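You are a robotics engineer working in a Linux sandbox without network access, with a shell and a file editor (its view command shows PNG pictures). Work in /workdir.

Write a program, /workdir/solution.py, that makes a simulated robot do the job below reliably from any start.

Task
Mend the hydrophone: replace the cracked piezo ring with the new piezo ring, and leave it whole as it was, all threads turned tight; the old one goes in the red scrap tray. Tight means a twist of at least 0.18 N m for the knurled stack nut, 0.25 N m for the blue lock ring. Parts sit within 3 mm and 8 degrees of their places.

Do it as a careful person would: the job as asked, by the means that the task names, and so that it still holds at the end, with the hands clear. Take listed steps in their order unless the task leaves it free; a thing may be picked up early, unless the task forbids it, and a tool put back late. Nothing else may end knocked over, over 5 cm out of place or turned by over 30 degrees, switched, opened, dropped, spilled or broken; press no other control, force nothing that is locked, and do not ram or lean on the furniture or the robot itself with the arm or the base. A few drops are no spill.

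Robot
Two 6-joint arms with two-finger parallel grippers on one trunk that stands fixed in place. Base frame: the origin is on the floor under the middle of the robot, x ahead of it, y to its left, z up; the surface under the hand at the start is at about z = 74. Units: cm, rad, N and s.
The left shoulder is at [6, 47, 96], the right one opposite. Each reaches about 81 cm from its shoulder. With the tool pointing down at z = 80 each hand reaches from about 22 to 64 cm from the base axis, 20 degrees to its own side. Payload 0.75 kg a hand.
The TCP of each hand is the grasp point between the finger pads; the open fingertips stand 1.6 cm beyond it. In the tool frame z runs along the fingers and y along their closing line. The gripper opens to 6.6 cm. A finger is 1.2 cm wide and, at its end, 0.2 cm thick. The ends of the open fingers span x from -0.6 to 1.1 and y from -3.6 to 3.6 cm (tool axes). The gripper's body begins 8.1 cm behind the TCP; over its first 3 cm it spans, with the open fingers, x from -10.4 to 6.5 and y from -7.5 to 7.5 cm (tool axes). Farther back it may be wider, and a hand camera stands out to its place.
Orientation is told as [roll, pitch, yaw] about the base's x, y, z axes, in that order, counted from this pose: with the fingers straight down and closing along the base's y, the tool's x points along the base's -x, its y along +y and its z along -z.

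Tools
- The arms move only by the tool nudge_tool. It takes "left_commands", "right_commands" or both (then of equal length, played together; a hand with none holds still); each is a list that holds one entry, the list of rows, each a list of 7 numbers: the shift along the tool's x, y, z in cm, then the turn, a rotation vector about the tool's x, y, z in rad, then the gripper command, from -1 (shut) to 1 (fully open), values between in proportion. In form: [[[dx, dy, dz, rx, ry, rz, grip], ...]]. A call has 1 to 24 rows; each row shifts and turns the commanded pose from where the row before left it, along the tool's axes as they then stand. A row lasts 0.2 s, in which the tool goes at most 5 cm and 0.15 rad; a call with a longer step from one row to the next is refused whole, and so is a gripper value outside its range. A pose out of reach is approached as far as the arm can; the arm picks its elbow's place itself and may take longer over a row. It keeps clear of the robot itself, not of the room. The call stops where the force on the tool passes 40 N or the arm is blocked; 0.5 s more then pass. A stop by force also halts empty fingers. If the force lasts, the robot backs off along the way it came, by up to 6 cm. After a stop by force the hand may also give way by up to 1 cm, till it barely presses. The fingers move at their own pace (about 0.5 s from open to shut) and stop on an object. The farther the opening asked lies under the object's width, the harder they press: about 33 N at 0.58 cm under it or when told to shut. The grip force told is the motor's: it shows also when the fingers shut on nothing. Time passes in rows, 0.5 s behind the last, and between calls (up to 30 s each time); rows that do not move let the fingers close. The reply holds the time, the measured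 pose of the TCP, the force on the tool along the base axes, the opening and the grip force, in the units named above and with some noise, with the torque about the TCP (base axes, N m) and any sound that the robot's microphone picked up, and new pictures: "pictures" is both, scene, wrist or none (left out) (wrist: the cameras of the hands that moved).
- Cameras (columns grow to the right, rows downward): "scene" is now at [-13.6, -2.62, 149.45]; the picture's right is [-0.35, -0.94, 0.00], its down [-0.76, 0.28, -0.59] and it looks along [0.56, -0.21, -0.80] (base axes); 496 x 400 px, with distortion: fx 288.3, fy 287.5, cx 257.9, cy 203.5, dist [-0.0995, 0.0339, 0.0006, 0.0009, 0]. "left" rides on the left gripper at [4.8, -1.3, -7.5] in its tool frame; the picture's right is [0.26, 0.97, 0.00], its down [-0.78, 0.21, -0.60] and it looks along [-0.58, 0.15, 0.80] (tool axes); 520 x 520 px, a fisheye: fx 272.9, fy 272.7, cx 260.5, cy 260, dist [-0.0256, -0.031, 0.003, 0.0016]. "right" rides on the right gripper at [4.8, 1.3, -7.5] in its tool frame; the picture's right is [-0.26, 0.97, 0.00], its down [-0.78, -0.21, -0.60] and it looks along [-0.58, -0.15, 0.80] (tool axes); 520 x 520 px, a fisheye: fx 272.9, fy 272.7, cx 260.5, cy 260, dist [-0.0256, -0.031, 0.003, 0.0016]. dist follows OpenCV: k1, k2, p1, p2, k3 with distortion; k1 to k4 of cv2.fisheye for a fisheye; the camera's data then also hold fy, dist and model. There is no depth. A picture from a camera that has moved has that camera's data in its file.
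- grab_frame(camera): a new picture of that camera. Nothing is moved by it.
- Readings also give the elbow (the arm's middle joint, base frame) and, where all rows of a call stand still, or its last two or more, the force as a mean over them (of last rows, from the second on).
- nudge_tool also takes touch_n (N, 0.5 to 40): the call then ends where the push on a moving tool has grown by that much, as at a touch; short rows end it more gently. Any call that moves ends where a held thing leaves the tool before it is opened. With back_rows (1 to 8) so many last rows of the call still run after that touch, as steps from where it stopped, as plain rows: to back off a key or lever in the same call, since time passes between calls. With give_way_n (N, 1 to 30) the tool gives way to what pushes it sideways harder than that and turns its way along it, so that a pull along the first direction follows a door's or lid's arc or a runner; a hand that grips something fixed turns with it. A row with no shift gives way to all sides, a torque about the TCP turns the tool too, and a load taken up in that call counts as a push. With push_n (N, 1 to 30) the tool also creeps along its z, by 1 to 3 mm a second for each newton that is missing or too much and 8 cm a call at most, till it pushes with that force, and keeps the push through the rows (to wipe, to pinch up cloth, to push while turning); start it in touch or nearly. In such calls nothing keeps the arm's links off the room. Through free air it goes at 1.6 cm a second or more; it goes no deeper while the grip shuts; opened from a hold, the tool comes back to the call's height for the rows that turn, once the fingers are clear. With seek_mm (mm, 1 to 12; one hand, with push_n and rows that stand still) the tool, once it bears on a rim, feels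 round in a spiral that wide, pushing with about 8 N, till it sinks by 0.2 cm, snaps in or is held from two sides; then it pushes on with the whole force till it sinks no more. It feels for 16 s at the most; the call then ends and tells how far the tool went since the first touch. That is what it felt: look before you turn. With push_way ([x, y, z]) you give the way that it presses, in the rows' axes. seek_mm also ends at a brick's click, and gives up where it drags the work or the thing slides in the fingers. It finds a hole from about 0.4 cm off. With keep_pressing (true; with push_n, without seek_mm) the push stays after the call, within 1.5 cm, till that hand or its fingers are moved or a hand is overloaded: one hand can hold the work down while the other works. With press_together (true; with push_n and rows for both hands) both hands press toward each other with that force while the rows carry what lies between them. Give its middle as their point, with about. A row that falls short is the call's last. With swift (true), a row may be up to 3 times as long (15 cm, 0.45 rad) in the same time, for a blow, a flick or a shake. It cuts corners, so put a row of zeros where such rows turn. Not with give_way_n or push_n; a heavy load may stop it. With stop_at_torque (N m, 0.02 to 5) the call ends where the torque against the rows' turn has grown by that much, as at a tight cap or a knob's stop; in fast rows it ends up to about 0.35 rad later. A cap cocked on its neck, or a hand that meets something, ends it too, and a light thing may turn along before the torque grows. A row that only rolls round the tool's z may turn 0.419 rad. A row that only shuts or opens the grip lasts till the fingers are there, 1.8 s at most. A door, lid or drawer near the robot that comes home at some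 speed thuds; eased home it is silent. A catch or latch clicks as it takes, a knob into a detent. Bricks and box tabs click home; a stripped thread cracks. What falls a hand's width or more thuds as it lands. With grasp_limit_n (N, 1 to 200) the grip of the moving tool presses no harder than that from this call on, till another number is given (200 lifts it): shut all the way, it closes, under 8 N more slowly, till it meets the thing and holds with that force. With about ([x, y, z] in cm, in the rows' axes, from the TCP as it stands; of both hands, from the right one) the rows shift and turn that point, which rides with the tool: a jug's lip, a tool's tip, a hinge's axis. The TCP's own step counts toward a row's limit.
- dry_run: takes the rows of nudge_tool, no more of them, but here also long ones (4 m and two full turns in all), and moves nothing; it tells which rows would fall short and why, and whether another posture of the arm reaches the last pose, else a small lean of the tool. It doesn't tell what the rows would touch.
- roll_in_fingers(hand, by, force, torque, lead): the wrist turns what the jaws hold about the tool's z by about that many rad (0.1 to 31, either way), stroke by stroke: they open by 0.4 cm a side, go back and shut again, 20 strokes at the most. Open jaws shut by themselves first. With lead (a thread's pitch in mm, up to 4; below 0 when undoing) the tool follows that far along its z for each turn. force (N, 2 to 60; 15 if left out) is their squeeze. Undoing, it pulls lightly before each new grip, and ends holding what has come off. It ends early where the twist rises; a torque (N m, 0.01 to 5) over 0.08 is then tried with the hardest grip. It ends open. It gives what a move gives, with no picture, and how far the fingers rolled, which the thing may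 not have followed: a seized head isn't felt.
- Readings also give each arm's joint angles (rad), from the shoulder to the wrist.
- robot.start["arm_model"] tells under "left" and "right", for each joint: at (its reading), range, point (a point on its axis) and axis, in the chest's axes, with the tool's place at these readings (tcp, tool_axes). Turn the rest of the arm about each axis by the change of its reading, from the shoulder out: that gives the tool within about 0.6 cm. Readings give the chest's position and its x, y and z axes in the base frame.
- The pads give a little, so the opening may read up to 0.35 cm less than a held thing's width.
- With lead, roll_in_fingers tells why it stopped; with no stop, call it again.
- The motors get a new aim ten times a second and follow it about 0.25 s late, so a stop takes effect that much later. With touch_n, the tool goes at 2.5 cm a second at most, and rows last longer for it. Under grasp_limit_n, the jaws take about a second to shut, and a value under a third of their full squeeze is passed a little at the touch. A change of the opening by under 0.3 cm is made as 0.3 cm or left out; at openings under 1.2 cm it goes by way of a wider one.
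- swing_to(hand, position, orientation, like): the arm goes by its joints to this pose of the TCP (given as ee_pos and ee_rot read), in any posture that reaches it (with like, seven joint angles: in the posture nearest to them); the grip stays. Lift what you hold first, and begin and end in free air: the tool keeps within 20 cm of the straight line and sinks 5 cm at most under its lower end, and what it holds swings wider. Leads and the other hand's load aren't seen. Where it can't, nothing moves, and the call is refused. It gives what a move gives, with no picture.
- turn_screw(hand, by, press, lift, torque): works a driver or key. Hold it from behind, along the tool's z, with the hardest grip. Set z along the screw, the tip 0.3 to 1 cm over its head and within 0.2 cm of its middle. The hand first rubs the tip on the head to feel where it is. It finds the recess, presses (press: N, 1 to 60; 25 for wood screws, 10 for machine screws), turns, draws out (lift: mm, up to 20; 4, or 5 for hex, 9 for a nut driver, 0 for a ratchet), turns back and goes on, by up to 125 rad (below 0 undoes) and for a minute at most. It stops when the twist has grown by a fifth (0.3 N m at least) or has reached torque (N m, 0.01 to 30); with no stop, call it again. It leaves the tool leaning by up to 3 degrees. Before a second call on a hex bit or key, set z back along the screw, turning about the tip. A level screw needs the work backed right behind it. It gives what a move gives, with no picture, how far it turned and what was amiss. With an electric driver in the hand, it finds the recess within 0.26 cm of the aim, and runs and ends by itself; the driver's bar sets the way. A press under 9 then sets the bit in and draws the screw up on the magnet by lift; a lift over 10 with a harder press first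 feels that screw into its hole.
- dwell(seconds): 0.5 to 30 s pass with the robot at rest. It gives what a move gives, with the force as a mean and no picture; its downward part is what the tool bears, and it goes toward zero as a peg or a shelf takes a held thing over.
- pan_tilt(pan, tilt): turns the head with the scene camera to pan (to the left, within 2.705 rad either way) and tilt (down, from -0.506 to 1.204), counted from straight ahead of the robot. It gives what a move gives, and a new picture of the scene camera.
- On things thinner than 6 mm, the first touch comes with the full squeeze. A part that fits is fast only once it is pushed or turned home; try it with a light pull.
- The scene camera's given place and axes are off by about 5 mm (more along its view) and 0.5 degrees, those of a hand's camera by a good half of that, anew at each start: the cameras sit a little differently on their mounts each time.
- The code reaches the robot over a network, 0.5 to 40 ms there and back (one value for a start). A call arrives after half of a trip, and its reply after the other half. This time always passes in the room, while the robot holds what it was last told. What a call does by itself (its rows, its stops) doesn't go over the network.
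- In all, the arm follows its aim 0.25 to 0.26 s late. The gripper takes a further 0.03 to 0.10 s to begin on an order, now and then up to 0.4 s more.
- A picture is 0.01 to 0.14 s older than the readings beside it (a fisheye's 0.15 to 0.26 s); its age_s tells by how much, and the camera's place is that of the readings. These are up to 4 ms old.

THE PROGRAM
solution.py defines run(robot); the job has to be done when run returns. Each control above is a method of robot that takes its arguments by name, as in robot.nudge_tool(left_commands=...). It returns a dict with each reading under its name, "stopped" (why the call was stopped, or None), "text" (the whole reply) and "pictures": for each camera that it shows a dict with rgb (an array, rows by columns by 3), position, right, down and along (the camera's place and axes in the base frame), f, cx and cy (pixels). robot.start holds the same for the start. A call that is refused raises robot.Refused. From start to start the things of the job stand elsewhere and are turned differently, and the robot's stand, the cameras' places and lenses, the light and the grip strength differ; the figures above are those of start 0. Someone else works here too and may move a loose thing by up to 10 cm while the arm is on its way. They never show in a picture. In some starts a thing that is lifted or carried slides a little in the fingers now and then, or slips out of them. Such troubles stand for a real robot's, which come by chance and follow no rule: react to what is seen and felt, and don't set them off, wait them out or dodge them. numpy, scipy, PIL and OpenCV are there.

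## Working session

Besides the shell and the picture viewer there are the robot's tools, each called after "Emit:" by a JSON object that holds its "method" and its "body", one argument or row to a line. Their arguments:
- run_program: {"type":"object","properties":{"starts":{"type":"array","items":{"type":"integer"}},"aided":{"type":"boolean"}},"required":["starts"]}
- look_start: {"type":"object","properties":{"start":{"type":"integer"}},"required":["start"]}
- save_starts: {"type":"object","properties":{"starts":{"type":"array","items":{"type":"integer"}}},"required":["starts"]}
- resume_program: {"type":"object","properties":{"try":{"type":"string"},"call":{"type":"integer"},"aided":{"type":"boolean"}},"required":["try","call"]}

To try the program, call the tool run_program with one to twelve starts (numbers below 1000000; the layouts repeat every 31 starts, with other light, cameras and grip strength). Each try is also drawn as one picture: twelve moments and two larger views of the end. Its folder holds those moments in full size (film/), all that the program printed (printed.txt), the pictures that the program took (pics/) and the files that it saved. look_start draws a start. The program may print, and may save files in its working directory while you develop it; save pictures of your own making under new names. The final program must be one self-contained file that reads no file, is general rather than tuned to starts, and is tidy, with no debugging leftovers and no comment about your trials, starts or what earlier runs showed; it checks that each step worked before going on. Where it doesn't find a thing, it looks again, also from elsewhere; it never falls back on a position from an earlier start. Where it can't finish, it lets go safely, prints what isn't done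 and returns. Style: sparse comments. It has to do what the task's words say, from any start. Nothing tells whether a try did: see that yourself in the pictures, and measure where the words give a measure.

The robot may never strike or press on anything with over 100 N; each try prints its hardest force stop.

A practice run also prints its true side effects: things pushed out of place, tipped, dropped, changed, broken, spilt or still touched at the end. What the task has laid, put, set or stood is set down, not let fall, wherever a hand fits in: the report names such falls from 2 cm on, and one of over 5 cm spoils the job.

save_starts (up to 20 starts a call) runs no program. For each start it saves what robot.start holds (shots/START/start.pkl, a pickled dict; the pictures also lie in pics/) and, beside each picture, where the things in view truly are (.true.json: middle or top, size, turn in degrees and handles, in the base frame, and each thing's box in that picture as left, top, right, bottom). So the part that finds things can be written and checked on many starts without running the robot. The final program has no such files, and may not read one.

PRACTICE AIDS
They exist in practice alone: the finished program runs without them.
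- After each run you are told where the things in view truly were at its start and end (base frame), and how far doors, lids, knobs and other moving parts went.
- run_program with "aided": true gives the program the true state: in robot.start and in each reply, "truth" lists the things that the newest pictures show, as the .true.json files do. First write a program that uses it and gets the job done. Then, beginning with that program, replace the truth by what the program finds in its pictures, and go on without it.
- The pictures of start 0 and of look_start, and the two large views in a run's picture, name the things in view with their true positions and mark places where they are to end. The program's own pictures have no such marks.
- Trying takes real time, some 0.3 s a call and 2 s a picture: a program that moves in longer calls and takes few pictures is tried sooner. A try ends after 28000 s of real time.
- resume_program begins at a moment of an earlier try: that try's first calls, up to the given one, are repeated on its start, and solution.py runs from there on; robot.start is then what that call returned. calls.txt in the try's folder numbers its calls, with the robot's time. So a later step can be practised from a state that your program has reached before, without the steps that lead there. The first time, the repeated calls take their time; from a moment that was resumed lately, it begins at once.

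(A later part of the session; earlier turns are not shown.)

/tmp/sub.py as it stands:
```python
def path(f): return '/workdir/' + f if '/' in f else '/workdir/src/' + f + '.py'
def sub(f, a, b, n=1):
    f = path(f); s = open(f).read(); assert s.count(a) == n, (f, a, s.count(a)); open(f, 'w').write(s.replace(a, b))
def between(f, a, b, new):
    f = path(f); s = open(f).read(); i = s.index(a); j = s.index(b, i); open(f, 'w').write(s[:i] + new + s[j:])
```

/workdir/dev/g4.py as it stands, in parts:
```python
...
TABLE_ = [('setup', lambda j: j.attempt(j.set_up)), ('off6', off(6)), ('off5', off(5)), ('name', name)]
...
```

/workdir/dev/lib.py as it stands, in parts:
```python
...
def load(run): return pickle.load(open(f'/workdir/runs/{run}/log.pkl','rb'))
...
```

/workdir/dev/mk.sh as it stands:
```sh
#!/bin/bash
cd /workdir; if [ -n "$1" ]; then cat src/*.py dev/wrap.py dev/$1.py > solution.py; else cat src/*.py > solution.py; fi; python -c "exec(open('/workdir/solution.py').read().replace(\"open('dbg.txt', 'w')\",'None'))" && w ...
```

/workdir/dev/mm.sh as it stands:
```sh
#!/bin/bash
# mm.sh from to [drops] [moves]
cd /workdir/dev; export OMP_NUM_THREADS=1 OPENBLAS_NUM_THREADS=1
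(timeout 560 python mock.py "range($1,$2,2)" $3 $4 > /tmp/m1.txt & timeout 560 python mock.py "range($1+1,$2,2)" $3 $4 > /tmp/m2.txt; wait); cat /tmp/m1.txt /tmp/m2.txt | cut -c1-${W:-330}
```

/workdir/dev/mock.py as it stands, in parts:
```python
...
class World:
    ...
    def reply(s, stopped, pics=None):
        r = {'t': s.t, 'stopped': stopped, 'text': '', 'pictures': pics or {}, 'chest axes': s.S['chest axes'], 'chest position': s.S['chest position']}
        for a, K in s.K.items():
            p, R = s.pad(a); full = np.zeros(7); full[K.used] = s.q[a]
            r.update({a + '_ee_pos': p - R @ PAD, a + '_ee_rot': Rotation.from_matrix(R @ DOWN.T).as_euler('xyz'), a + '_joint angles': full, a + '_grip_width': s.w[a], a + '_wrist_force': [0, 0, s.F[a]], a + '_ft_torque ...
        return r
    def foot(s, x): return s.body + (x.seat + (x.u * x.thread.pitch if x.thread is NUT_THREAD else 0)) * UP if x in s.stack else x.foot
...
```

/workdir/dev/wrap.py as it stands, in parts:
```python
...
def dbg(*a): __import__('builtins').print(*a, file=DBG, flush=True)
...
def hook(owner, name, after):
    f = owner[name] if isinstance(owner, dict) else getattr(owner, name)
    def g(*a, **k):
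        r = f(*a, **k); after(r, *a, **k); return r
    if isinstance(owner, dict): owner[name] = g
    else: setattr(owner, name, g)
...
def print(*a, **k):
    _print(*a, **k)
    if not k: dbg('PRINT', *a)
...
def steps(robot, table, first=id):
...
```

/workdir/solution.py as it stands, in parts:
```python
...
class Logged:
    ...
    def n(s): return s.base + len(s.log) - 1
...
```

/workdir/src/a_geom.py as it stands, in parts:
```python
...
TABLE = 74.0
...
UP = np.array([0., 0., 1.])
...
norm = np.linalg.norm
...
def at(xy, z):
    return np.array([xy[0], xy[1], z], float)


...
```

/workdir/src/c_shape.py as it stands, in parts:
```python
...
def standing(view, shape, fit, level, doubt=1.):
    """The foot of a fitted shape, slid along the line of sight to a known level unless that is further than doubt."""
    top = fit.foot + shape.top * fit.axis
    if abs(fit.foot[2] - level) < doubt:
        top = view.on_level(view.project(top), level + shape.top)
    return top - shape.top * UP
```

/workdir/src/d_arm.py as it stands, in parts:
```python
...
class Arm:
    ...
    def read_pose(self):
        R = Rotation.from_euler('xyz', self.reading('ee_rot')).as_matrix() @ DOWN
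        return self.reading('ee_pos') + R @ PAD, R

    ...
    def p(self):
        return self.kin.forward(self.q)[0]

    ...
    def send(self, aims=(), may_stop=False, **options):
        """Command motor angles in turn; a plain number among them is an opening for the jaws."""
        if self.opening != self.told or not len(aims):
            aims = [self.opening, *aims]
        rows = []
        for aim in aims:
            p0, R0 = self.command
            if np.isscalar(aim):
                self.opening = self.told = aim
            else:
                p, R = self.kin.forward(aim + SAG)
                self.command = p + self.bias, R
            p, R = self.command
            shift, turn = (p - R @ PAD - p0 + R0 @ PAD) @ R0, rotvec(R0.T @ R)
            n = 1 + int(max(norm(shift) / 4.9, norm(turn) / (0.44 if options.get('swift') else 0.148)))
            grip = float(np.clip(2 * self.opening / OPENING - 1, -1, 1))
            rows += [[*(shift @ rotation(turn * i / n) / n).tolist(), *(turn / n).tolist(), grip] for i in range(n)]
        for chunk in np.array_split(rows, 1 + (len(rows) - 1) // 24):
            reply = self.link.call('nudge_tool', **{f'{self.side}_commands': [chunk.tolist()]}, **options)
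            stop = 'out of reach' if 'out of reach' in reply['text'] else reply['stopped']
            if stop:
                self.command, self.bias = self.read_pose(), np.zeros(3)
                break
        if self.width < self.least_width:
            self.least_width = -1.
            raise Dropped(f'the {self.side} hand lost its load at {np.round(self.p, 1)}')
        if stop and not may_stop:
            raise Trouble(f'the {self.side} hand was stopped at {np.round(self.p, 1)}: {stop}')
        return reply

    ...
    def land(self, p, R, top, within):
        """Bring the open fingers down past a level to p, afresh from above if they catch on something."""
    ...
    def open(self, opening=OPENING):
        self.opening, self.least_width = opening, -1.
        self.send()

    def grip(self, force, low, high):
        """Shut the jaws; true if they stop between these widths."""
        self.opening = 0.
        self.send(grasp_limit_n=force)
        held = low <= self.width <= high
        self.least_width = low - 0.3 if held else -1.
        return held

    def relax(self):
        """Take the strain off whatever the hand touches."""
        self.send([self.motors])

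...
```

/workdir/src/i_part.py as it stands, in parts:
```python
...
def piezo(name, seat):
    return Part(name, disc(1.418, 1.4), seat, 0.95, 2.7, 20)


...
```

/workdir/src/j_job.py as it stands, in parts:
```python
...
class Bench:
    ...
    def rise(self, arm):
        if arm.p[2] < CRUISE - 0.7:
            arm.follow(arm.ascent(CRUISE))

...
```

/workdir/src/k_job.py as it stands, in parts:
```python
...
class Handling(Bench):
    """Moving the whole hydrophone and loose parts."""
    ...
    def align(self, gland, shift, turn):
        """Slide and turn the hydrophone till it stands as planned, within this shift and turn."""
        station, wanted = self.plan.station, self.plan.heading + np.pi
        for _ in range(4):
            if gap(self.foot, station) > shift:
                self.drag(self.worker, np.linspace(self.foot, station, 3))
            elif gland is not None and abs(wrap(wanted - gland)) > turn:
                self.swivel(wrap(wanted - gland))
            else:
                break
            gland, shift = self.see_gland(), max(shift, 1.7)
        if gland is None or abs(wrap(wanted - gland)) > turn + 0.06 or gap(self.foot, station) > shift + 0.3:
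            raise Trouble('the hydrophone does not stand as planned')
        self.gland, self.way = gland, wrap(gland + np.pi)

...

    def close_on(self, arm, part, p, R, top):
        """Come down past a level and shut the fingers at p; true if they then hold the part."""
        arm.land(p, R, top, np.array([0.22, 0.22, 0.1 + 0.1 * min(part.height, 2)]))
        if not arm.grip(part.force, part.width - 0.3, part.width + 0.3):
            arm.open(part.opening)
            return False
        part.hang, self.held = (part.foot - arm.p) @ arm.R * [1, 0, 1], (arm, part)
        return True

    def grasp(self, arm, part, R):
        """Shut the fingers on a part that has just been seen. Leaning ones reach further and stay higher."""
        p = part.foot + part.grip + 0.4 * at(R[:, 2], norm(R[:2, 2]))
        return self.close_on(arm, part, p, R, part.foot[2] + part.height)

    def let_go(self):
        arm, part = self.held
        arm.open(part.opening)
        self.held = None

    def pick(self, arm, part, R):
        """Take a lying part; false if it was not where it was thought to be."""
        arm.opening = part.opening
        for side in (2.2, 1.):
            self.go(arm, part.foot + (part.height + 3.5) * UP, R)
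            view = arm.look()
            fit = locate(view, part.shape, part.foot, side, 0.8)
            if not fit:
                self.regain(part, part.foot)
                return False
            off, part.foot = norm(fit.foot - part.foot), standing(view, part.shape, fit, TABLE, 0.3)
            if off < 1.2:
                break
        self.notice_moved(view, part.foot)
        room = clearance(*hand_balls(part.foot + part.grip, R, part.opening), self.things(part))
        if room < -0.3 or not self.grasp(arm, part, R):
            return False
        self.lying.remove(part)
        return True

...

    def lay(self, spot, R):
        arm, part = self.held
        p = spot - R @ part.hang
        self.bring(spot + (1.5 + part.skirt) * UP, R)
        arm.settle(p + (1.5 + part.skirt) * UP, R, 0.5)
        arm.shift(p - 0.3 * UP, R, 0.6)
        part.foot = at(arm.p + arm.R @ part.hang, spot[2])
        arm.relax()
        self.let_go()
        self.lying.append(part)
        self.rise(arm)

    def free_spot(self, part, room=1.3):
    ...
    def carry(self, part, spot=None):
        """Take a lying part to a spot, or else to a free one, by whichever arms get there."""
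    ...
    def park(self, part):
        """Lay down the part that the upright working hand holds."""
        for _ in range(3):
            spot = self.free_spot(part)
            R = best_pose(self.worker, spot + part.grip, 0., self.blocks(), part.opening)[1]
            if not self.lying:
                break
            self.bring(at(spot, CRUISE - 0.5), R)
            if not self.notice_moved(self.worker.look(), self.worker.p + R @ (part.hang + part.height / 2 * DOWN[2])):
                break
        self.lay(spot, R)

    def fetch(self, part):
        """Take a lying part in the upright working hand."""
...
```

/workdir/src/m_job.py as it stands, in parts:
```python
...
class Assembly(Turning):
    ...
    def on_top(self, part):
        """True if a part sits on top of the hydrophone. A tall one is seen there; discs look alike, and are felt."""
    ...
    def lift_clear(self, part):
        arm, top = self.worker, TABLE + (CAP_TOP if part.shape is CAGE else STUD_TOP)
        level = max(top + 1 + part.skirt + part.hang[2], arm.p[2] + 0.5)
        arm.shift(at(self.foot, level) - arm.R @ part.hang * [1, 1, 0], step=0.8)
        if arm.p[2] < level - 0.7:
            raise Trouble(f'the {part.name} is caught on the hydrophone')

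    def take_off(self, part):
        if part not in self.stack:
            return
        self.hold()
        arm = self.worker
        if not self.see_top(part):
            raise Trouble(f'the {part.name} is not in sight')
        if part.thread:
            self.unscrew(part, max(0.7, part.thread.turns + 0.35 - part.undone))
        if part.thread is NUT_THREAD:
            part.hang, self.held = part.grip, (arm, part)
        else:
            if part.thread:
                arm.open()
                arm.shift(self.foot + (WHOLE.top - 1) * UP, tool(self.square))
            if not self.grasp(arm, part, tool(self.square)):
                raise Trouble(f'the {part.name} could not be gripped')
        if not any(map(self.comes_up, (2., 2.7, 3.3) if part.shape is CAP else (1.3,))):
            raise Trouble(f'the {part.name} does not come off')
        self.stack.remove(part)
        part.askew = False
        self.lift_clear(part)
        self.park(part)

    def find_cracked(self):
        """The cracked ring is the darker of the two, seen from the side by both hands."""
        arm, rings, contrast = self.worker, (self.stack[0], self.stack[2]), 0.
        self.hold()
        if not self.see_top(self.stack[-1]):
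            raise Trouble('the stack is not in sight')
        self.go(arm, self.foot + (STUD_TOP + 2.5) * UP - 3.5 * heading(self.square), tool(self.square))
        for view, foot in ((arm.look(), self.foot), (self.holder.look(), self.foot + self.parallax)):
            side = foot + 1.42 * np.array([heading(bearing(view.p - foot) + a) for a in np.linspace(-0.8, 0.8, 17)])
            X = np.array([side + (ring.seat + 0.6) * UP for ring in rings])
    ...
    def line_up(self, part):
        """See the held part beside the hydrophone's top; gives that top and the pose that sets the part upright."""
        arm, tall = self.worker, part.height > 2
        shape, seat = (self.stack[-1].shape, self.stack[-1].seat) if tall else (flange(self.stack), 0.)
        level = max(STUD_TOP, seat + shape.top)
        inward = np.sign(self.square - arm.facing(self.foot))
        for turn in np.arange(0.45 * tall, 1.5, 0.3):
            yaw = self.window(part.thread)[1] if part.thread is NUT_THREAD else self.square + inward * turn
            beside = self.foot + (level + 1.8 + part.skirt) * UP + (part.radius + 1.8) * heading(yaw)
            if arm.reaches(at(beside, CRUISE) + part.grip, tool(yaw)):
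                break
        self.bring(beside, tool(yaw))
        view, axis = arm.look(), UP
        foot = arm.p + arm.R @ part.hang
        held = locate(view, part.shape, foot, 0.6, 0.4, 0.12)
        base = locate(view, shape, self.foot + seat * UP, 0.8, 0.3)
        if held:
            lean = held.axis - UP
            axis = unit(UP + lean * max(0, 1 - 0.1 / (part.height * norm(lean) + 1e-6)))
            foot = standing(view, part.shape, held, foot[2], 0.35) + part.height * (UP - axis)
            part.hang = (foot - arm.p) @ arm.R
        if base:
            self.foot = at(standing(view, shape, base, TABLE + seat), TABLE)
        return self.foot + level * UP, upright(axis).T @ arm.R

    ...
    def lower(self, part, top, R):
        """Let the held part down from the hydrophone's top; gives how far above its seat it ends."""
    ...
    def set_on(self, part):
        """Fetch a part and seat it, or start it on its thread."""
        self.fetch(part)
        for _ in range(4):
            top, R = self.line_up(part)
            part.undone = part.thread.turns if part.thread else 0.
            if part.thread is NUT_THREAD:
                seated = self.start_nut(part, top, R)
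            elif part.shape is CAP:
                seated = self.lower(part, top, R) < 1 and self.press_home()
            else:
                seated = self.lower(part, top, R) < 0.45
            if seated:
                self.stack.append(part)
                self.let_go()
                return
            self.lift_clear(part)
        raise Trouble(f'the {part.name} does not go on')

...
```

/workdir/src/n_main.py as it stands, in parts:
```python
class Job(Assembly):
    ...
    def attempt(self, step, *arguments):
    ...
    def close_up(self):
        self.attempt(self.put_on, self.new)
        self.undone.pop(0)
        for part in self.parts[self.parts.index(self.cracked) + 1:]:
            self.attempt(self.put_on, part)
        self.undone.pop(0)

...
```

```bash
cd /workdir; cat > /tmp/fix.py <<'E'
exec(open('/tmp/sub.py').read())
sub('i_part', 'seat, 0.95, 2.7, 20)', 'seat, 0.85, 2.7, 20)')
between('k_job', '    def close_on(', '    def grasp(', '''    def close_on(self, arm, part, p, R, top):
        """Come down past a level and shut the fingers at p; true if they then hold the part, clear of the next one."""
        for higher in (0., 0.1, 0.2):
            arm.land(p + higher * UP, R, top, np.array([0.22, 0.22, 0.1 + 0.1 * min(part.height, 2)]))
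            gripped = arm.grip(part.force, part.width - 0.3, part.width + 0.3)
            if gripped and (part not in self.stack or arm.p[2] > part.foot[2] + 0.2):
                part.hang, self.held = (part.foot - arm.p) @ arm.R * [1, 0, 1], (arm, part)
                return True
            arm.open(part.opening)
            if not gripped:
                break
        return False

''')
sub('k_job', '''    def lay(self, spot, R):
        arm, part = self.held
''', '''    def lay(self, spot, R):
        """Set the held part down; gives how far above the spot it came to rest."""
        arm, part = self.held
''')
sub('k_job', '''        part.foot = at(arm.p + arm.R @ part.hang, spot[2])
        arm.relax()
        self.let_go()
        self.lying.append(part)
        self.rise(arm)
''', '''        foot = arm.p + arm.R @ part.hang
        part.foot = at(foot, spot[2])
        arm.relax()
        self.let_go()
        self.lying.append(part)
        self.rise(arm)
        return foot[2] - spot[2]
''')
sub('k_job', '''                break
        self.lay(spot, R)
''', '''                break
        return self.lay(spot, R)
''')
sub('k_job', '''        arm.opening = part.opening
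        for side in (2.2, 1.):
''', '''        arm.opening, level = part.opening, part.foot[2]
        for side in (2.2, 1.):
''')
sub('k_job', 'standing(view, part.shape, fit, TABLE, 0.3)', 'standing(view, part.shape, fit, level, 0.3)')
sub('m_job', '''        self.lift_clear(part)
        self.park(part)

''', '''        self.lift_clear(part)
        raised = self.park(part)
        if part.height < 2 and self.stack and raised > 0.6 * self.stack[-1].height and not self.on_top(self.stack[-1]):
            self.separate(part, self.stack.pop())

    def separate(self, upper, lower):
        """Two discs have come off together and lie one on the other."""
        lower.foot, upper.foot = upper.foot, upper.foot + lower.height * UP
        self.lying.append(lower)
        self.carry(upper)

''')
sub('m_job', '''        for _ in range(4):
            top, R = self.line_up(part)
''', '''        for slack in (0.45, 0.55, 0.65, 0.75):
            top, R = self.line_up(part)
''')
sub('m_job', 'seated = self.lower(part, top, R) < 0.45', 'seated = self.lower(part, top, R) < slack')
sub('d_arm', '''            stop = 'out of reach' if 'out of reach' in reply['text'] else reply['stopped']
            if stop:
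                self.command''', '''            stop = reply['stopped']
            if stop or 'out of reach' in reply['text']:
                stop = stop or norm(self.command[0] - self.read_pose()[0]) > 2 and 'out of reach'
                self.command''')
E
python /tmp/fix.py; grep -n "Assembly\|Handling\|close_on\|lay" dev/g7.py | head; cat dev/g7.py | head -40; grep -n "^CRUISE" src/*; python - <<'E'
import pickle
L=pickle.load(open('/workdir/runs/044_start98/log.pkl','rb'))
for i in range(519,526):
    t=L[i][2]['text']; print(i,L[i][2]['left_ee_pos'],[l for l in t.split('\n') if 'reach' in l or 'stop' in l])
E
```

```text
6:hook(Assembly, 'line_up', lambda r, j, part, *a: dbg('   lined up', part.name, r[0], 'hang', part.hang, 'tilt', np.degrees(rotvec(r[1] @ j.worker.R.T)).round(1), near(j, part, j.worker)))
7:hook(Assembly, 'find_cracked', lambda r, j: dbg('   cracked', r.name, tru(j, 'cracked')))
11:hook(Assembly, 'wiggle', lambda r, j, p, *k: dbg('     WIGGLE #%d' % j.link.robot.n, 'off', j.worker.p - p, 'F', j.worker.reading('wrist_force'), near(j, j.held[1], j.worker), body(j)[-7:]))
12:hook(Assembly, 'comes_up', lambda r, j, pull: dbg('     comes_up', pull, r))
13:hook(Assembly, 'lower', lambda r, j, part, *k: dbg('   lowered', part.name, 'to %.2f' % r))
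17:def _lay(r, j, spot, R): dbg('   laid', j.lying[-1].name, j.lying[-1].foot)
18:hook(Handling, 'lay', _lay)
42:        part.hang = part.hang + part.height / 2 * arm.R[2] - (part.radius + 0.1) * T[2]; j.lay(spot, T)
45:hook(Assembly, 'on_top', lambda r, j, part: dbg('PRINT on_top', part.name, r))
47:hook(Handling, 'tipping', lambda r, j, part, axis: dbg('PRINT tipping', r[0] and (r[0].side, r[1], r[2][:, 2], r[3][:, 2])))
KEY = {'new piezo ring': 'piezo ring', 'lower piezo ring': 'piezo', 'upper piezo ring': 'piezo', 'brass electrode': 'electr', 'green insulator': 'insul', 'stack nut': 'stack nut', 'black cap': 'phone cap', 'yellow cage': 'cage'}
def tru(j, *k): return tr(j.link.reply, *k)
def near(j, part, a):
    return tr({'truth': [t for t in j.link.reply.get('truth', []) if gap(t.get('centre', (0, 0)), a.p) < 3 and KEY[part.name] in t['name'] and abs(t['centre'][2] - a.p[2] + part.grip[2] - part.height / 2) < 1 + part.skirt * 5]})
def body(j): return tru(j, 'hydrophone b')[5:]
hook(Assembly, 'line_up', lambda r, j, part, *a: dbg('   lined up', part.name, r[0], 'hang', part.hang, 'tilt', np.degrees(rotvec(r[1] @ j.worker.R.T)).round(1), near(j, part, j.worker)))
hook(Assembly, 'find_cracked', lambda r, j: dbg('   cracked', r.name, tru(j, 'cracked')))
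def _shift(r, a, p, *k, **o):
    j = JOB[0]; h = j.held; dbg('     shift #%d' % a.link.robot.n, 'to', p, 'off', a.p - p, 'F', a.reading('wrist_force'), h and near(j, h[1], a), body(j)[-7:])
hook(Arm, 'shift', _shift)
hook(Assembly, 'wiggle', lambda r, j, p, *k: dbg('     WIGGLE #%d' % j.link.robot.n, 'off', j.worker.p - p, 'F', j.worker.reading('wrist_force'), near(j, j.held[1], j.worker), body(j)[-7:]))
hook(Assembly, 'comes_up', lambda r, j, pull: dbg('     comes_up', pull, r))
hook(Assembly, 'lower', lambda r, j, part, *k: dbg('   lowered', part.name, 'to %.2f' % r))
hook(Arm, 'settle', lambda r, a, p, *k, **o: dbg('     settle #%d' % a.link.robot.n, r, a.p - p, 'bias', a.bias))
hook(Turning, 'turn', lambda r, j, part, way, **o: dbg('     turn #%d' % j.link.robot.n, 'u %.2f' % part.undone, 'yaw %.2f' % j.yaw, r, j.worker.p, 'Tz', j.worker.twist, 'Fz', j.worker.push, j.worker.width, tru(j, 'stack nut' if part.thread is NUT_THREAD else 'lock'), body(j)))
hook(Turning, 'twist', lambda r, j, part: dbg('   TWIST', part.name, r, 'u %.2f' % part.undone, 'idle %.2f' % np.median(j.idle_twists)))
def _lay(r, j, spot, R): dbg('   laid', j.lying[-1].name, j.lying[-1].foot)
hook(Handling, 'lay', _lay)
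def name(j):
    j.cracked = j.attempt(j.find_cracked); j.new.seat, j.cracked.mark = j.cracked.seat, 'cracks'
def off(i): return lambda j: (j.cracked is None or i >= j.parts.index(j.cracked)) and j.attempt(j.take_off, j.parts[i])
def on(i): return lambda j: i >= j.parts.index(j.cracked) and j.attempt(j.put_on, j.new if j.parts[i] is j.cracked else j.parts[i])
TABLE_ = [('setup', lambda j: j.attempt(j.set_up)), ('off6', off(6)), ('off5', off(5)), ('name', name)]
TABLE_ += [('off%d' % i, off(i)) for i in range(4, -1, -1)] + [('on%d' % i, on(i)) for i in range(7)]
TABLE_ += [('unhold', lambda j: j.attempt(j.unhold)), ('scrap', lambda j: j.attempt(j.scrap, j.cracked)), ('back', lambda j: j.attempt(j.put_back)), ('home', Job.withdraw)]
RNG = np.random.default_rng(3)
def state(j, part): return [(t['centre'], t['tilt'], t['yaw']) for n, t in j.link.robot.truth.items() if KEY[part.name] in n and t['centre'][2] < 78.5]
def rim(i):
    def f(j):
        part, arm = j.parts[i], j.worker
        try:
            j.unhold(); spot = j.free_spot(part, 5 if i == 5 else 3)
            for a, b in ((40, -45), (35, -45), (-40, 45), (-40, 50)):
                R = best_pose(arm, part.foot + part.grip, rad(a), j.blocks(but=part), part.opening)[1]
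                T = best_pose(arm, spot + 1.5 * UP, rad(b), j.blocks(but=part), part.opening)[1]
                if R is not None and T is not None: break
            grip = part.grip; part.grip = part.height * (0.5 if i == 5 else 0.55) * UP
            ok = R is not None and T is not None and j.pick(arm, part, R); part.grip = grip
            if not ok: dbg('PRINT no rim test'); return
        except Trouble as t:
src/h_plan.py:5:CRUISE = TABLE + 15
519 [53.12, 8.7, 76.34] []
520 [53.18, 8.57, 76.73] []
521 [53.3, 8.46, 76.76] []
522 [53.57, 8.09, 89.58] ['left hand out of reach, approached as far as the arm can: row 5 (row 5: the arm is stretched; short by 0.4 cm and 0.017 rad)']
523 [53.59, 8.08, 90.13] []
524 [53.51, 8.15, 88.74] []
525 [52.73, 8.75, 90.13] []
```

```bash
cd /workdir; cat > /tmp/fix.py <<'E'
exec(open('/tmp/sub.py').read())
between('n_main', '    def close_up(self):', '    def clear_away', '''    def close_up(self):
        for part in self.parts[len(self.stack):]:
            self.attempt(self.put_on, self.new if part is self.cracked else part)
            if part is self.cracked:
                self.undone.pop(0)
        self.undone.pop(0)

''')
E
python /tmp/fix.py
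python - <<'E'
s=open('/workdir/dev/g4.py').read()
s+='''
_co = Handling.close_on
def co(j, arm, part, p, R, top):
    if part.name == 'upper piezo ring' and part in j.stack and not getattr(j, 'did', 0):
        j.did = 1; p = part.foot - 0.05 * UP; arm.land(p, R, top, np.array([.22, .22, .15])); arm.grip(part.force, part.width - .3, part.width + .3)
        part.hang, j.held = (part.foot - arm.p) @ arm.R * [1, 0, 1], (arm, part); return True
    return _co(j, arm, part, p, R, top)
Handling.close_on = co
hook(Assembly, 'on_top', lambda r, j, part: dbg('PRINT on_top', part.name, r))
hook(Handling, 'park', lambda r, j, part: dbg('PRINT parked', part.name, r))
def first(j):
    for p in j.parts + [j.new]:
        if 'piezo' in p.name: p.grip = 0.55 * UP
def run(robot):
    dbg(time.ctime()); steps(robot, TABLE_[:[n for n, _ in TABLE_].index('on2') + 1], first); dbg(time.ctime())
'''
open('/workdir/dev/g8.py','w').write(s)
E
dev/mk.sh g8
```

```text
2259 solution.py
```

Emit:
{"method": "resume_program", "body": {
  "try": "044_start104",
  "call": 198,
  "aided": true
}}

```text
start 104: the program ran to its end; ended at 549 s after 98 calls; force stops 0; side effects: hy body is still touched; picture: runs/045_start104/film.png
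truly, at the start (base frame, cm): hydrophone body middle [40.6, 1.1, 79.5], turned -79.0 degrees; piezo ring middle [31.9, 13.9, 74.7], turned -65.0 degrees; yellow guard cage middle [39.9, 0.9, 82.7], turned -79.0 degrees; black hydrophone cap middle [39.9, 0.9, 82.3], turned -79.0 degrees; blue lock ring middle [39.9, 0.9, 78.9], turned -79.0 degrees; red scrap tray top [61.8, 7.4, 74.4], turned -8.0 degrees; red jack plug middle [36.8, 36.9, 74.7], turned 177.0 degrees; blue jack plug middle [40.5, 36.9, 74.7], turned 177.0 degrees; yellow jack plug middle [33.1, 36.9, 74.7], turned 177.0 degrees; green jack plug middle [44.2, 36.9, 74.7], turned 177.0 degrees; white jack plug middle [29.4, 36.9, 74.7], turned 177.0 degrees; red scrap tray middle [61.8, 7.4, 75.2], turned -8.0 degrees; microphone foot middle [31.1, -32.9, 76.4], turned -80.0 degrees; microphone foot middle [38.1, -32.9, 76.4], turned -105.0 degrees; microphone foot middle [45.1, -32.9, 76.4], turned -65.0 degrees
truly, at the end (base frame, cm): hydrophone body middle [35.8, 1.1, 79.5], turned -172.0 degrees; piezo ring middle [35.7, 1.9, 80.2], turned -133.0 degrees; brass electrode middle [35.7, 1.9, 81.3], turned 179.0 degrees; piezo ring middle [35.8, 1.9, 82.4], turned -127.0 degrees; green insulator middle [40.9, 22.6, 74.5], turned -103.0 degrees; yellow guard cage middle [48.2, 22.5, 77.9], turned -117.0 degrees; knurled stack nut middle [46.0, 8.8, 74.4], turned -60.0 degrees; black hydrophone cap middle [52.4, 8.8, 77.5], turned -155.0 degrees; blue lock ring middle [48.2, 22.5, 74.7], turned -16.0 degrees; cracked piezo ring middle [36.0, 20.2, 74.7], turned 160.0 degrees; red scrap tray top [61.8, 7.4, 74.4], turned -8.0 degrees; red scrap tray middle [61.8, 7.4, 75.2], turned -8.0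 degrees; microphone foot middle [38.1, -32.9, 76.4], turned -105.0 degrees; microphone foot middle [31.1, -32.9, 76.4], turned -80.0 degrees; microphone foot middle [45.1, -32.9, 76.4], turned -65.0 degrees; pink piezo washer middle [38.1, -41.1, 74.4], turned -90.0 degrees
```

```bash
cd /workdir; grep -v -E "settle|strays" runs/045_start104/dbg.txt | cut -c1-190 | head -70
```

```text
Mon Dec 28 13:29:31 2026
resumed /workdir/runs/044_start104/ck_198.pkl off3
     fit #200 h1.4 [35.75  1.7  81.6 ] tilt [0.1 1.7] s 0.72
   grip #203 l [35.76  1.8  81.7 ] yaw -82 F [1.3, -1.6, 0.7] T [0.11, 0.09, -0.02] w 2.73
     shift #204 to [35.76  1.8  83.  ] off [-0.01  0.11 -0.2 ] F [0.5, -2.2, -5.4] piezo r [35.7, 1.9, 83.5] y-172 t1 -172 t0
     comes_up 1.3 True
     shift #205 to [35.73  1.8  85.9 ] off [-0.14 -0.03 -0.01] F [0.1, 0.0, -5.1] piezo r [35.6, 1.7, 86.6] y-173 t1 -172 t0
     fit #207 h1.4 [31.94 13.79 74.19] tilt [1.2 0.5] s 0.71
     fit #207 h1.0 [40.99 22.67 73.67] tilt [ 0.1 -0. ] s 0.88
     shift #209 to [40.97 15.26 73.7 ] off [ 0.35 -0.18  1.09] F [-5.1, 8.0, 13.1] piezo r [41.2, 15.1, 75.5] y-102 t0 -172 t0
   laid upper piezo ring [41.35 15.07 74.  ]
PRINT parked upper piezo ring 0.792901467242217
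   GRIP FAILED #216 l [35.77  1.71 81.22] yaw -82 F [4.3, -6.5, 0.0] T [0.14, -0.05, 0.04] w 0.55
PRINT on_top brass electrode False
     fit #220 h1.4 [41.37 15.   74.81] tilt [-1.6  0.5] s 0.82
     fit #220 h1.0 [41.03 22.75 73.81] tilt [-0.4 -0.5] s 0.86
   grip #223 l [41.41 14.89 75.51] yaw -27 F [0.4, -1.8, 1.2] T [0.09, 0.07, 0.02] w 2.61
     shift #225 to [37.12 15.22 74.41] off [ 0.12 -0.11  0.27] F [-2.9, 3.9, 4.9] piezo r [37.0, 15.1, 74.7] y-90 t0 -172 t0
   laid upper piezo ring [37.13 15.14 74.  ]
== off2 done #228 t=433 real 1195 calls 106 body [35.8, 1.1, 79.5] y-172 t0
== off1 done #228 t=433 real 1195 calls 106 body [35.8, 1.1, 79.5] y-172 t0
     fit #230 h1.4 [35.83  1.58 78.95] tilt [-1.6  0.3] s 0.65
   grip #233 l [35.71  1.86 80.1 ] yaw -82 F [-4.2, 6.0, -0.2] T [-0.11, -0.09, 0.03] w 2.73
     shift #234 to [35.71  1.86 81.4 ] off [ 0.01  0.02 -0.23] F [1.3, -3.1, -5.0] cracked [35.7, 1.9, 81.3] y-173 t1 -172 t0
     comes_up 1.3 True
     shift #235 to [35.7   1.86 86.5 ] off [ 0.03  0.13 -0.25] F [1.5, -1.1, -3.8] cracked [35.7, 2.0, 86.4] y-173 t1 -172 t0
     fit #237 h7.8 [48.13 22.55 74.28] tilt [0.8 0. ] s 0.77
     fit #237 h7.0 [47.16 15.03 74.  ] tilt [0. 0.] s 0.00
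     fit #237 h7.0 [53.08  8.43 73.69] tilt [-0.2  0.3] s 0.89
     fit #237 h7.0 [36.18  8.79 74.97] tilt [-0.5  0.2] s 0.36
     fit #237 h7.0 [36.18  8.66 74.95] tilt [-0.5  1. ] s 0.37
     fit #237 h7.0 [33.  15.5 74. ] tilt [0. 0.] s 0.00
     fit #237 h7.0 [42.25 28.25 74.  ] tilt [0. 0.] s 0.00
     fit #238 h7.8 [48.25 22.54 74.24] tilt [ 0.3 -0.1] s 0.75
     fit #238 h1.0 [41.14 22.5  73.68] tilt [ 1.  -0.3] s 0.86
     shift #240 to [36.04 20.38 74.3 ] off [ 0.09 -0.07  0.3 ] F [-5.5, 4.6, 6.2] cracked [36.0, 20.3, 74.7] y160 t1 -172 t0
   laid lower piezo ring [36.09 20.18 74.  ]
PRINT parked lower piezo ring 0.004180584413319366
== off0 done #243 t=460 real 1256 calls 163 body [35.8, 1.1, 79.5] y-172 t0
     fit #245 h1.4 [32.07 13.94 73.9 ] tilt [-0.7 -0.3] s 0.74
     fit #245 h7.0 [52.99  8.88 74.04] tilt [ 1. -0.] s 0.65
     fit #245 h0.9 [46.64  8.79 73.9 ] tilt [-0.9  0.4] s 0.81
     fit #245 h0.8 [41.72 15.13 73.77] tilt [-1.   0.2] s 0.79
     fit #245 h1.4 [37.36 15.22 73.83] tilt [0.1 0.1] s 0.78
   grip #248 l [32.05 13.89 74.63] yaw -15 F [-1.4, 1.1, -0.2] T [-0.02, -0.08, 0.05] w 2.73
     fit #250 h1.4 [35.99 -1.39 86.17] tilt [0.  0.3] s 0.70
     fit #250 h4.8 [35.76  1.77 74.  ] tilt [-0.1  0.1] s 0.94
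   lined up new piezo ring [35.75  1.78 84.9 ] hang [0.07 0.02 0.63] tilt [0. 0. 0.] piezo r [36.0, -1.3, 86.9] y-133 t1
     shift #254 to [35.74  1.7  84.83] off [0.03 0.07 0.19] F [-0.3, 0.2, 1.4] piezo r [35.7, 1.9, 85.1] y-133 t2 -172 t0
     shift #255 to [35.74  1.7  83.72] off [0.03 0.07 0.11] F [1.7, -2.4, 2.5] piezo r [35.7, 1.9, 83.9] y-133 t1 -172 t0
     shift #256 to [35.74  1.7  82.53] off [0.01 0.07 0.27] F [-1.3, 0.6, 1.5] piezo r [35.7, 1.9, 82.9] y-133 t1 -172 t0
     shift #257 to [35.74  1.7  81.5 ] off [0.03 0.08 0.16] F [-2.7, 1.7, 2.0] piezo r [35.7, 1.9, 81.8] y-133 t1 -172 t0
     shift #258 to [35.74  1.7  80.36] off [0.04 0.09 0.15] F [-0.6, -1.4, 2.1] piezo r [35.7, 1.9, 80.6] y-133 t1 -172 t0
     shift #259 to [35.74  1.7  79.63] off [0.04 0.05 0.52] F [-0.4, 2.2, 6.5] piezo r [35.7, 1.9, 80.2] y-133 t1 -172 t0
   lowered new piezo ring to 0.02
     fit #262 h1.4 [35.76  1.77 79.49] tilt [0.8 0.6] s 0.65
== on0 done #262 t=492 real 1321 calls 225 body [35.8, 1.1, 79.5] y-172 t0
     fit #264 h0.8 [41.35 15.03 73.94] tilt [-0.1  0.3] s 0.82
     fit #264 h1.0 [41.   22.79 73.88] tilt [-0.1 -0.2] s 0.76
     fit #264 h1.4 [37.1  15.14 74.02] tilt [0.  0.1] s 0.96
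     fit #264 h1.4 [36.03 20.37 73.71] tilt [-0.2  0.4] s 0.77
   grip #268 l [41.3  14.86 74.43] yaw -5 F [0.4, -0.4, 0.3] T [0.05, 0.05, 0.01] w 2.65
     fit #270 h0.8 [35.79 -1.4  86.47] tilt [0.9 1.3] s 0.69
     fit #270 h4.8 [35.77  1.78 74.06] tilt [-0.2  0.2] s 0.87
   lined up brass electrode [35.76  1.79 84.9 ] hang [-0.05  0.04  0.43] tilt [0. 0. 0.] electrode [35.8, -1.4, 86.9] y179 t1
     shift #274 to [35.71  1.83 84.63] off [ 0.03  0.05 -0.17] F [-0.4, 0.5, 2.1] electrode [35.7, 1.9, 84.5] y179 t1 -172 t0
     shift #275 to [35.71  1.83 83.16] off [ 0.05  0.07 -0.15] F [0.3, -0.4, 2.5] electrode [35.7, 1.9, 83.0] y179 t1 -172 t0
     shift #276 to [35.71  1.83 81.71] off [ 0.05  0.06 -0.14] F [0.7, -1.4, 2.2] electrode [35.7, 1.9, 81.6] y179 t1 -172 t0
   lowered brass electrode to 0.24
     fit #279 h0.8 [35.8   1.76 80.73] tilt [-0.1 -0.2] s 0.62
```

```bash
cd /workdir; cp -r src old/src_1345; dev/mk.sh; awk 'length>120{print FILENAME": "FNR": "length}' solution.py; grep -n -i -E "debug|dbg|truth|start [0-9]|trial|earlier run|open\(['\"]|pickle|TODO" solution.py; grep -n "#" solution.py | cut -c1-150; python - <<'E'
import ast,re,collections
s=open('/workdir/solution.py').read(); t=ast.parse(s)
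names=[n.name for n in ast.walk(t) if isinstance(n,(ast.FunctionDef,ast.ClassDef))]+[x.id for n in t.body if isinstance(n,ast.Assign) for y in n.targets for x in ast.walk(y) if isinstance(x,ast.Name)]+[a.asname or a.name for n in t.body if isinstance(n,(ast.Import,ast.ImportFrom)) for a in n.names]
print([n for n in names if len(re.findall(r'\b'+n+r'\b',s))<2])
print(re.findall(r'\n\n\n\n+',s)[:3])
E
W=260 dev/mm.sh 0 12 0.003 0.01
```

```text
2121 solution.py
14:PAD = np.array([0.37, 0, 1.6])  # from the TCP to the middle of the fingertips: the point that all poses refer to
121:# A finger's corners, and the lines along which it stands out against what lies behind it, for a shut gripper.
230:# A turned shape, heights from its foot: solids (radius, bore, bottom, top), rims (radius, height) and
231:# sides (radius, bottom, top).
387:# How far each joint's command has to lead before friction lets the joint go.
390:SOFTNESS = np.array([0, 3.8, 4.4, 0, 0, 0]) * 1e-5  # rad per N cm
753:        light = colour.max(1) + 2 * np.ptp(colour, axis=1)  # a shadow may be as dark, but keeps its hue
829:# The hand as balls (x, y, z, radius) in the tool's frame; a finger's y counts from its inner face.
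842:# What is in the way is a list of upright blocks: x, y, half length, half width, angle, rounding, top.
895:# The room to spare, and the holder's angle to the line from its shoulder, that are tried in turn.
1003:# The level at which it is gripped when tight, pitch, turns, the widths that the jaws read on it, least twist in N m.
1057:# Looks at the cage for calibration: height over it, turn of the hand, distance in front of it.
1060:# The same for the holder: height, turn, distance, lean.
1325:# Ways to take a toppled part: heading toward its top (1) or its foot (-1), and the leans to pick it up and put it down.
['run']
[]
0 OK  t=904 n=580 cpu 17 back 0.0 {} TA: the right hand lost its load at [36.  -8.  86.3]. TA: the right hand lost its load at [ 38.1 -15.4  88.8]. TA: the right hand lost its load at [35.8 -8.  85.1].
2 OK  t=810 n=512 cpu 12 back 0.0 {} TA: the right hand lost its load at [36.4 -5.8 88.9].
4 OK  t=877 n=572 cpu 15 back 0.1 {'hands': (0.32, 330, '')} TA: the right hand lost its load at [ 33.7 -27.2  89.2]. TA: the right hand lost its load at [31.5 -2.9 88.8]. TA: the right hand lost its load at [ 38.7 -26.   89. ].
6 OK  t=870 n=562 cpu 17 back 0.0 {'parts': (-3.5, 192, 'take_off>park>lay>shift'), 'load': (-0.68, 192, 'take_off>park>lay>shift')} TA: the right hand lost its load at [35.  -1.  87.2]. TA: the right hand lost its load at [35.  -1.  82.1]. TA: the right hand 
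8 OK  t=802 n=502 cpu 10 back 0.0 {}
10 OK  t=885 n=567 cpu 12 back 0.0 {'load': (0.02, 433, '')} TA: the right hand lost its load at [36.4 -4.9 87. ]. TA: the right hand lost its load at [38.  -9.6 95. ]. TA: the right hand lost its load at [35.8 -5.  95. ].
1 OK  t=756 n=470 cpu 10 back 0.0 {} TA: the right hand lost its load at [45.1 -9.1 87.9].
3 OK  t=741 n=475 cpu 11 back 0.0 {'room': (-2.45, 74, 'pick>grasp>close_on>land>settle')} TA: the right hand lost its load at [ 41.  -12.   83.8]. TA: the right hand lost its load at [ 53.3 -17.   95.1].
5 OK  t=726 n=455 cpu 10 back 0.0 {} TA: the right hand lost its load at [ 41.  -17.3  83.6].
7 OK  t=723 n=465 cpu 11 back 0.0 {} TA: the right hand lost its load at [53.6 -8.1 79.1]. TA: the upper piezo ring is out of reach. Stopped: the upper piezo ring is out of reach.
9 OK  t=753 n=471 cpu 11 back 0.1 {'parts': (0.04, 146, ''), 'load': (-0.02, 341, '')}
11 OK  t=666 n=420 cpu 9 back 0.0 {'room': (-1.35, 390, 'clear_away>scrap>carry>lay>shift'), 'hands': (-0.5, 315, 'put_on>tighten>stroke>land>settle')}
```

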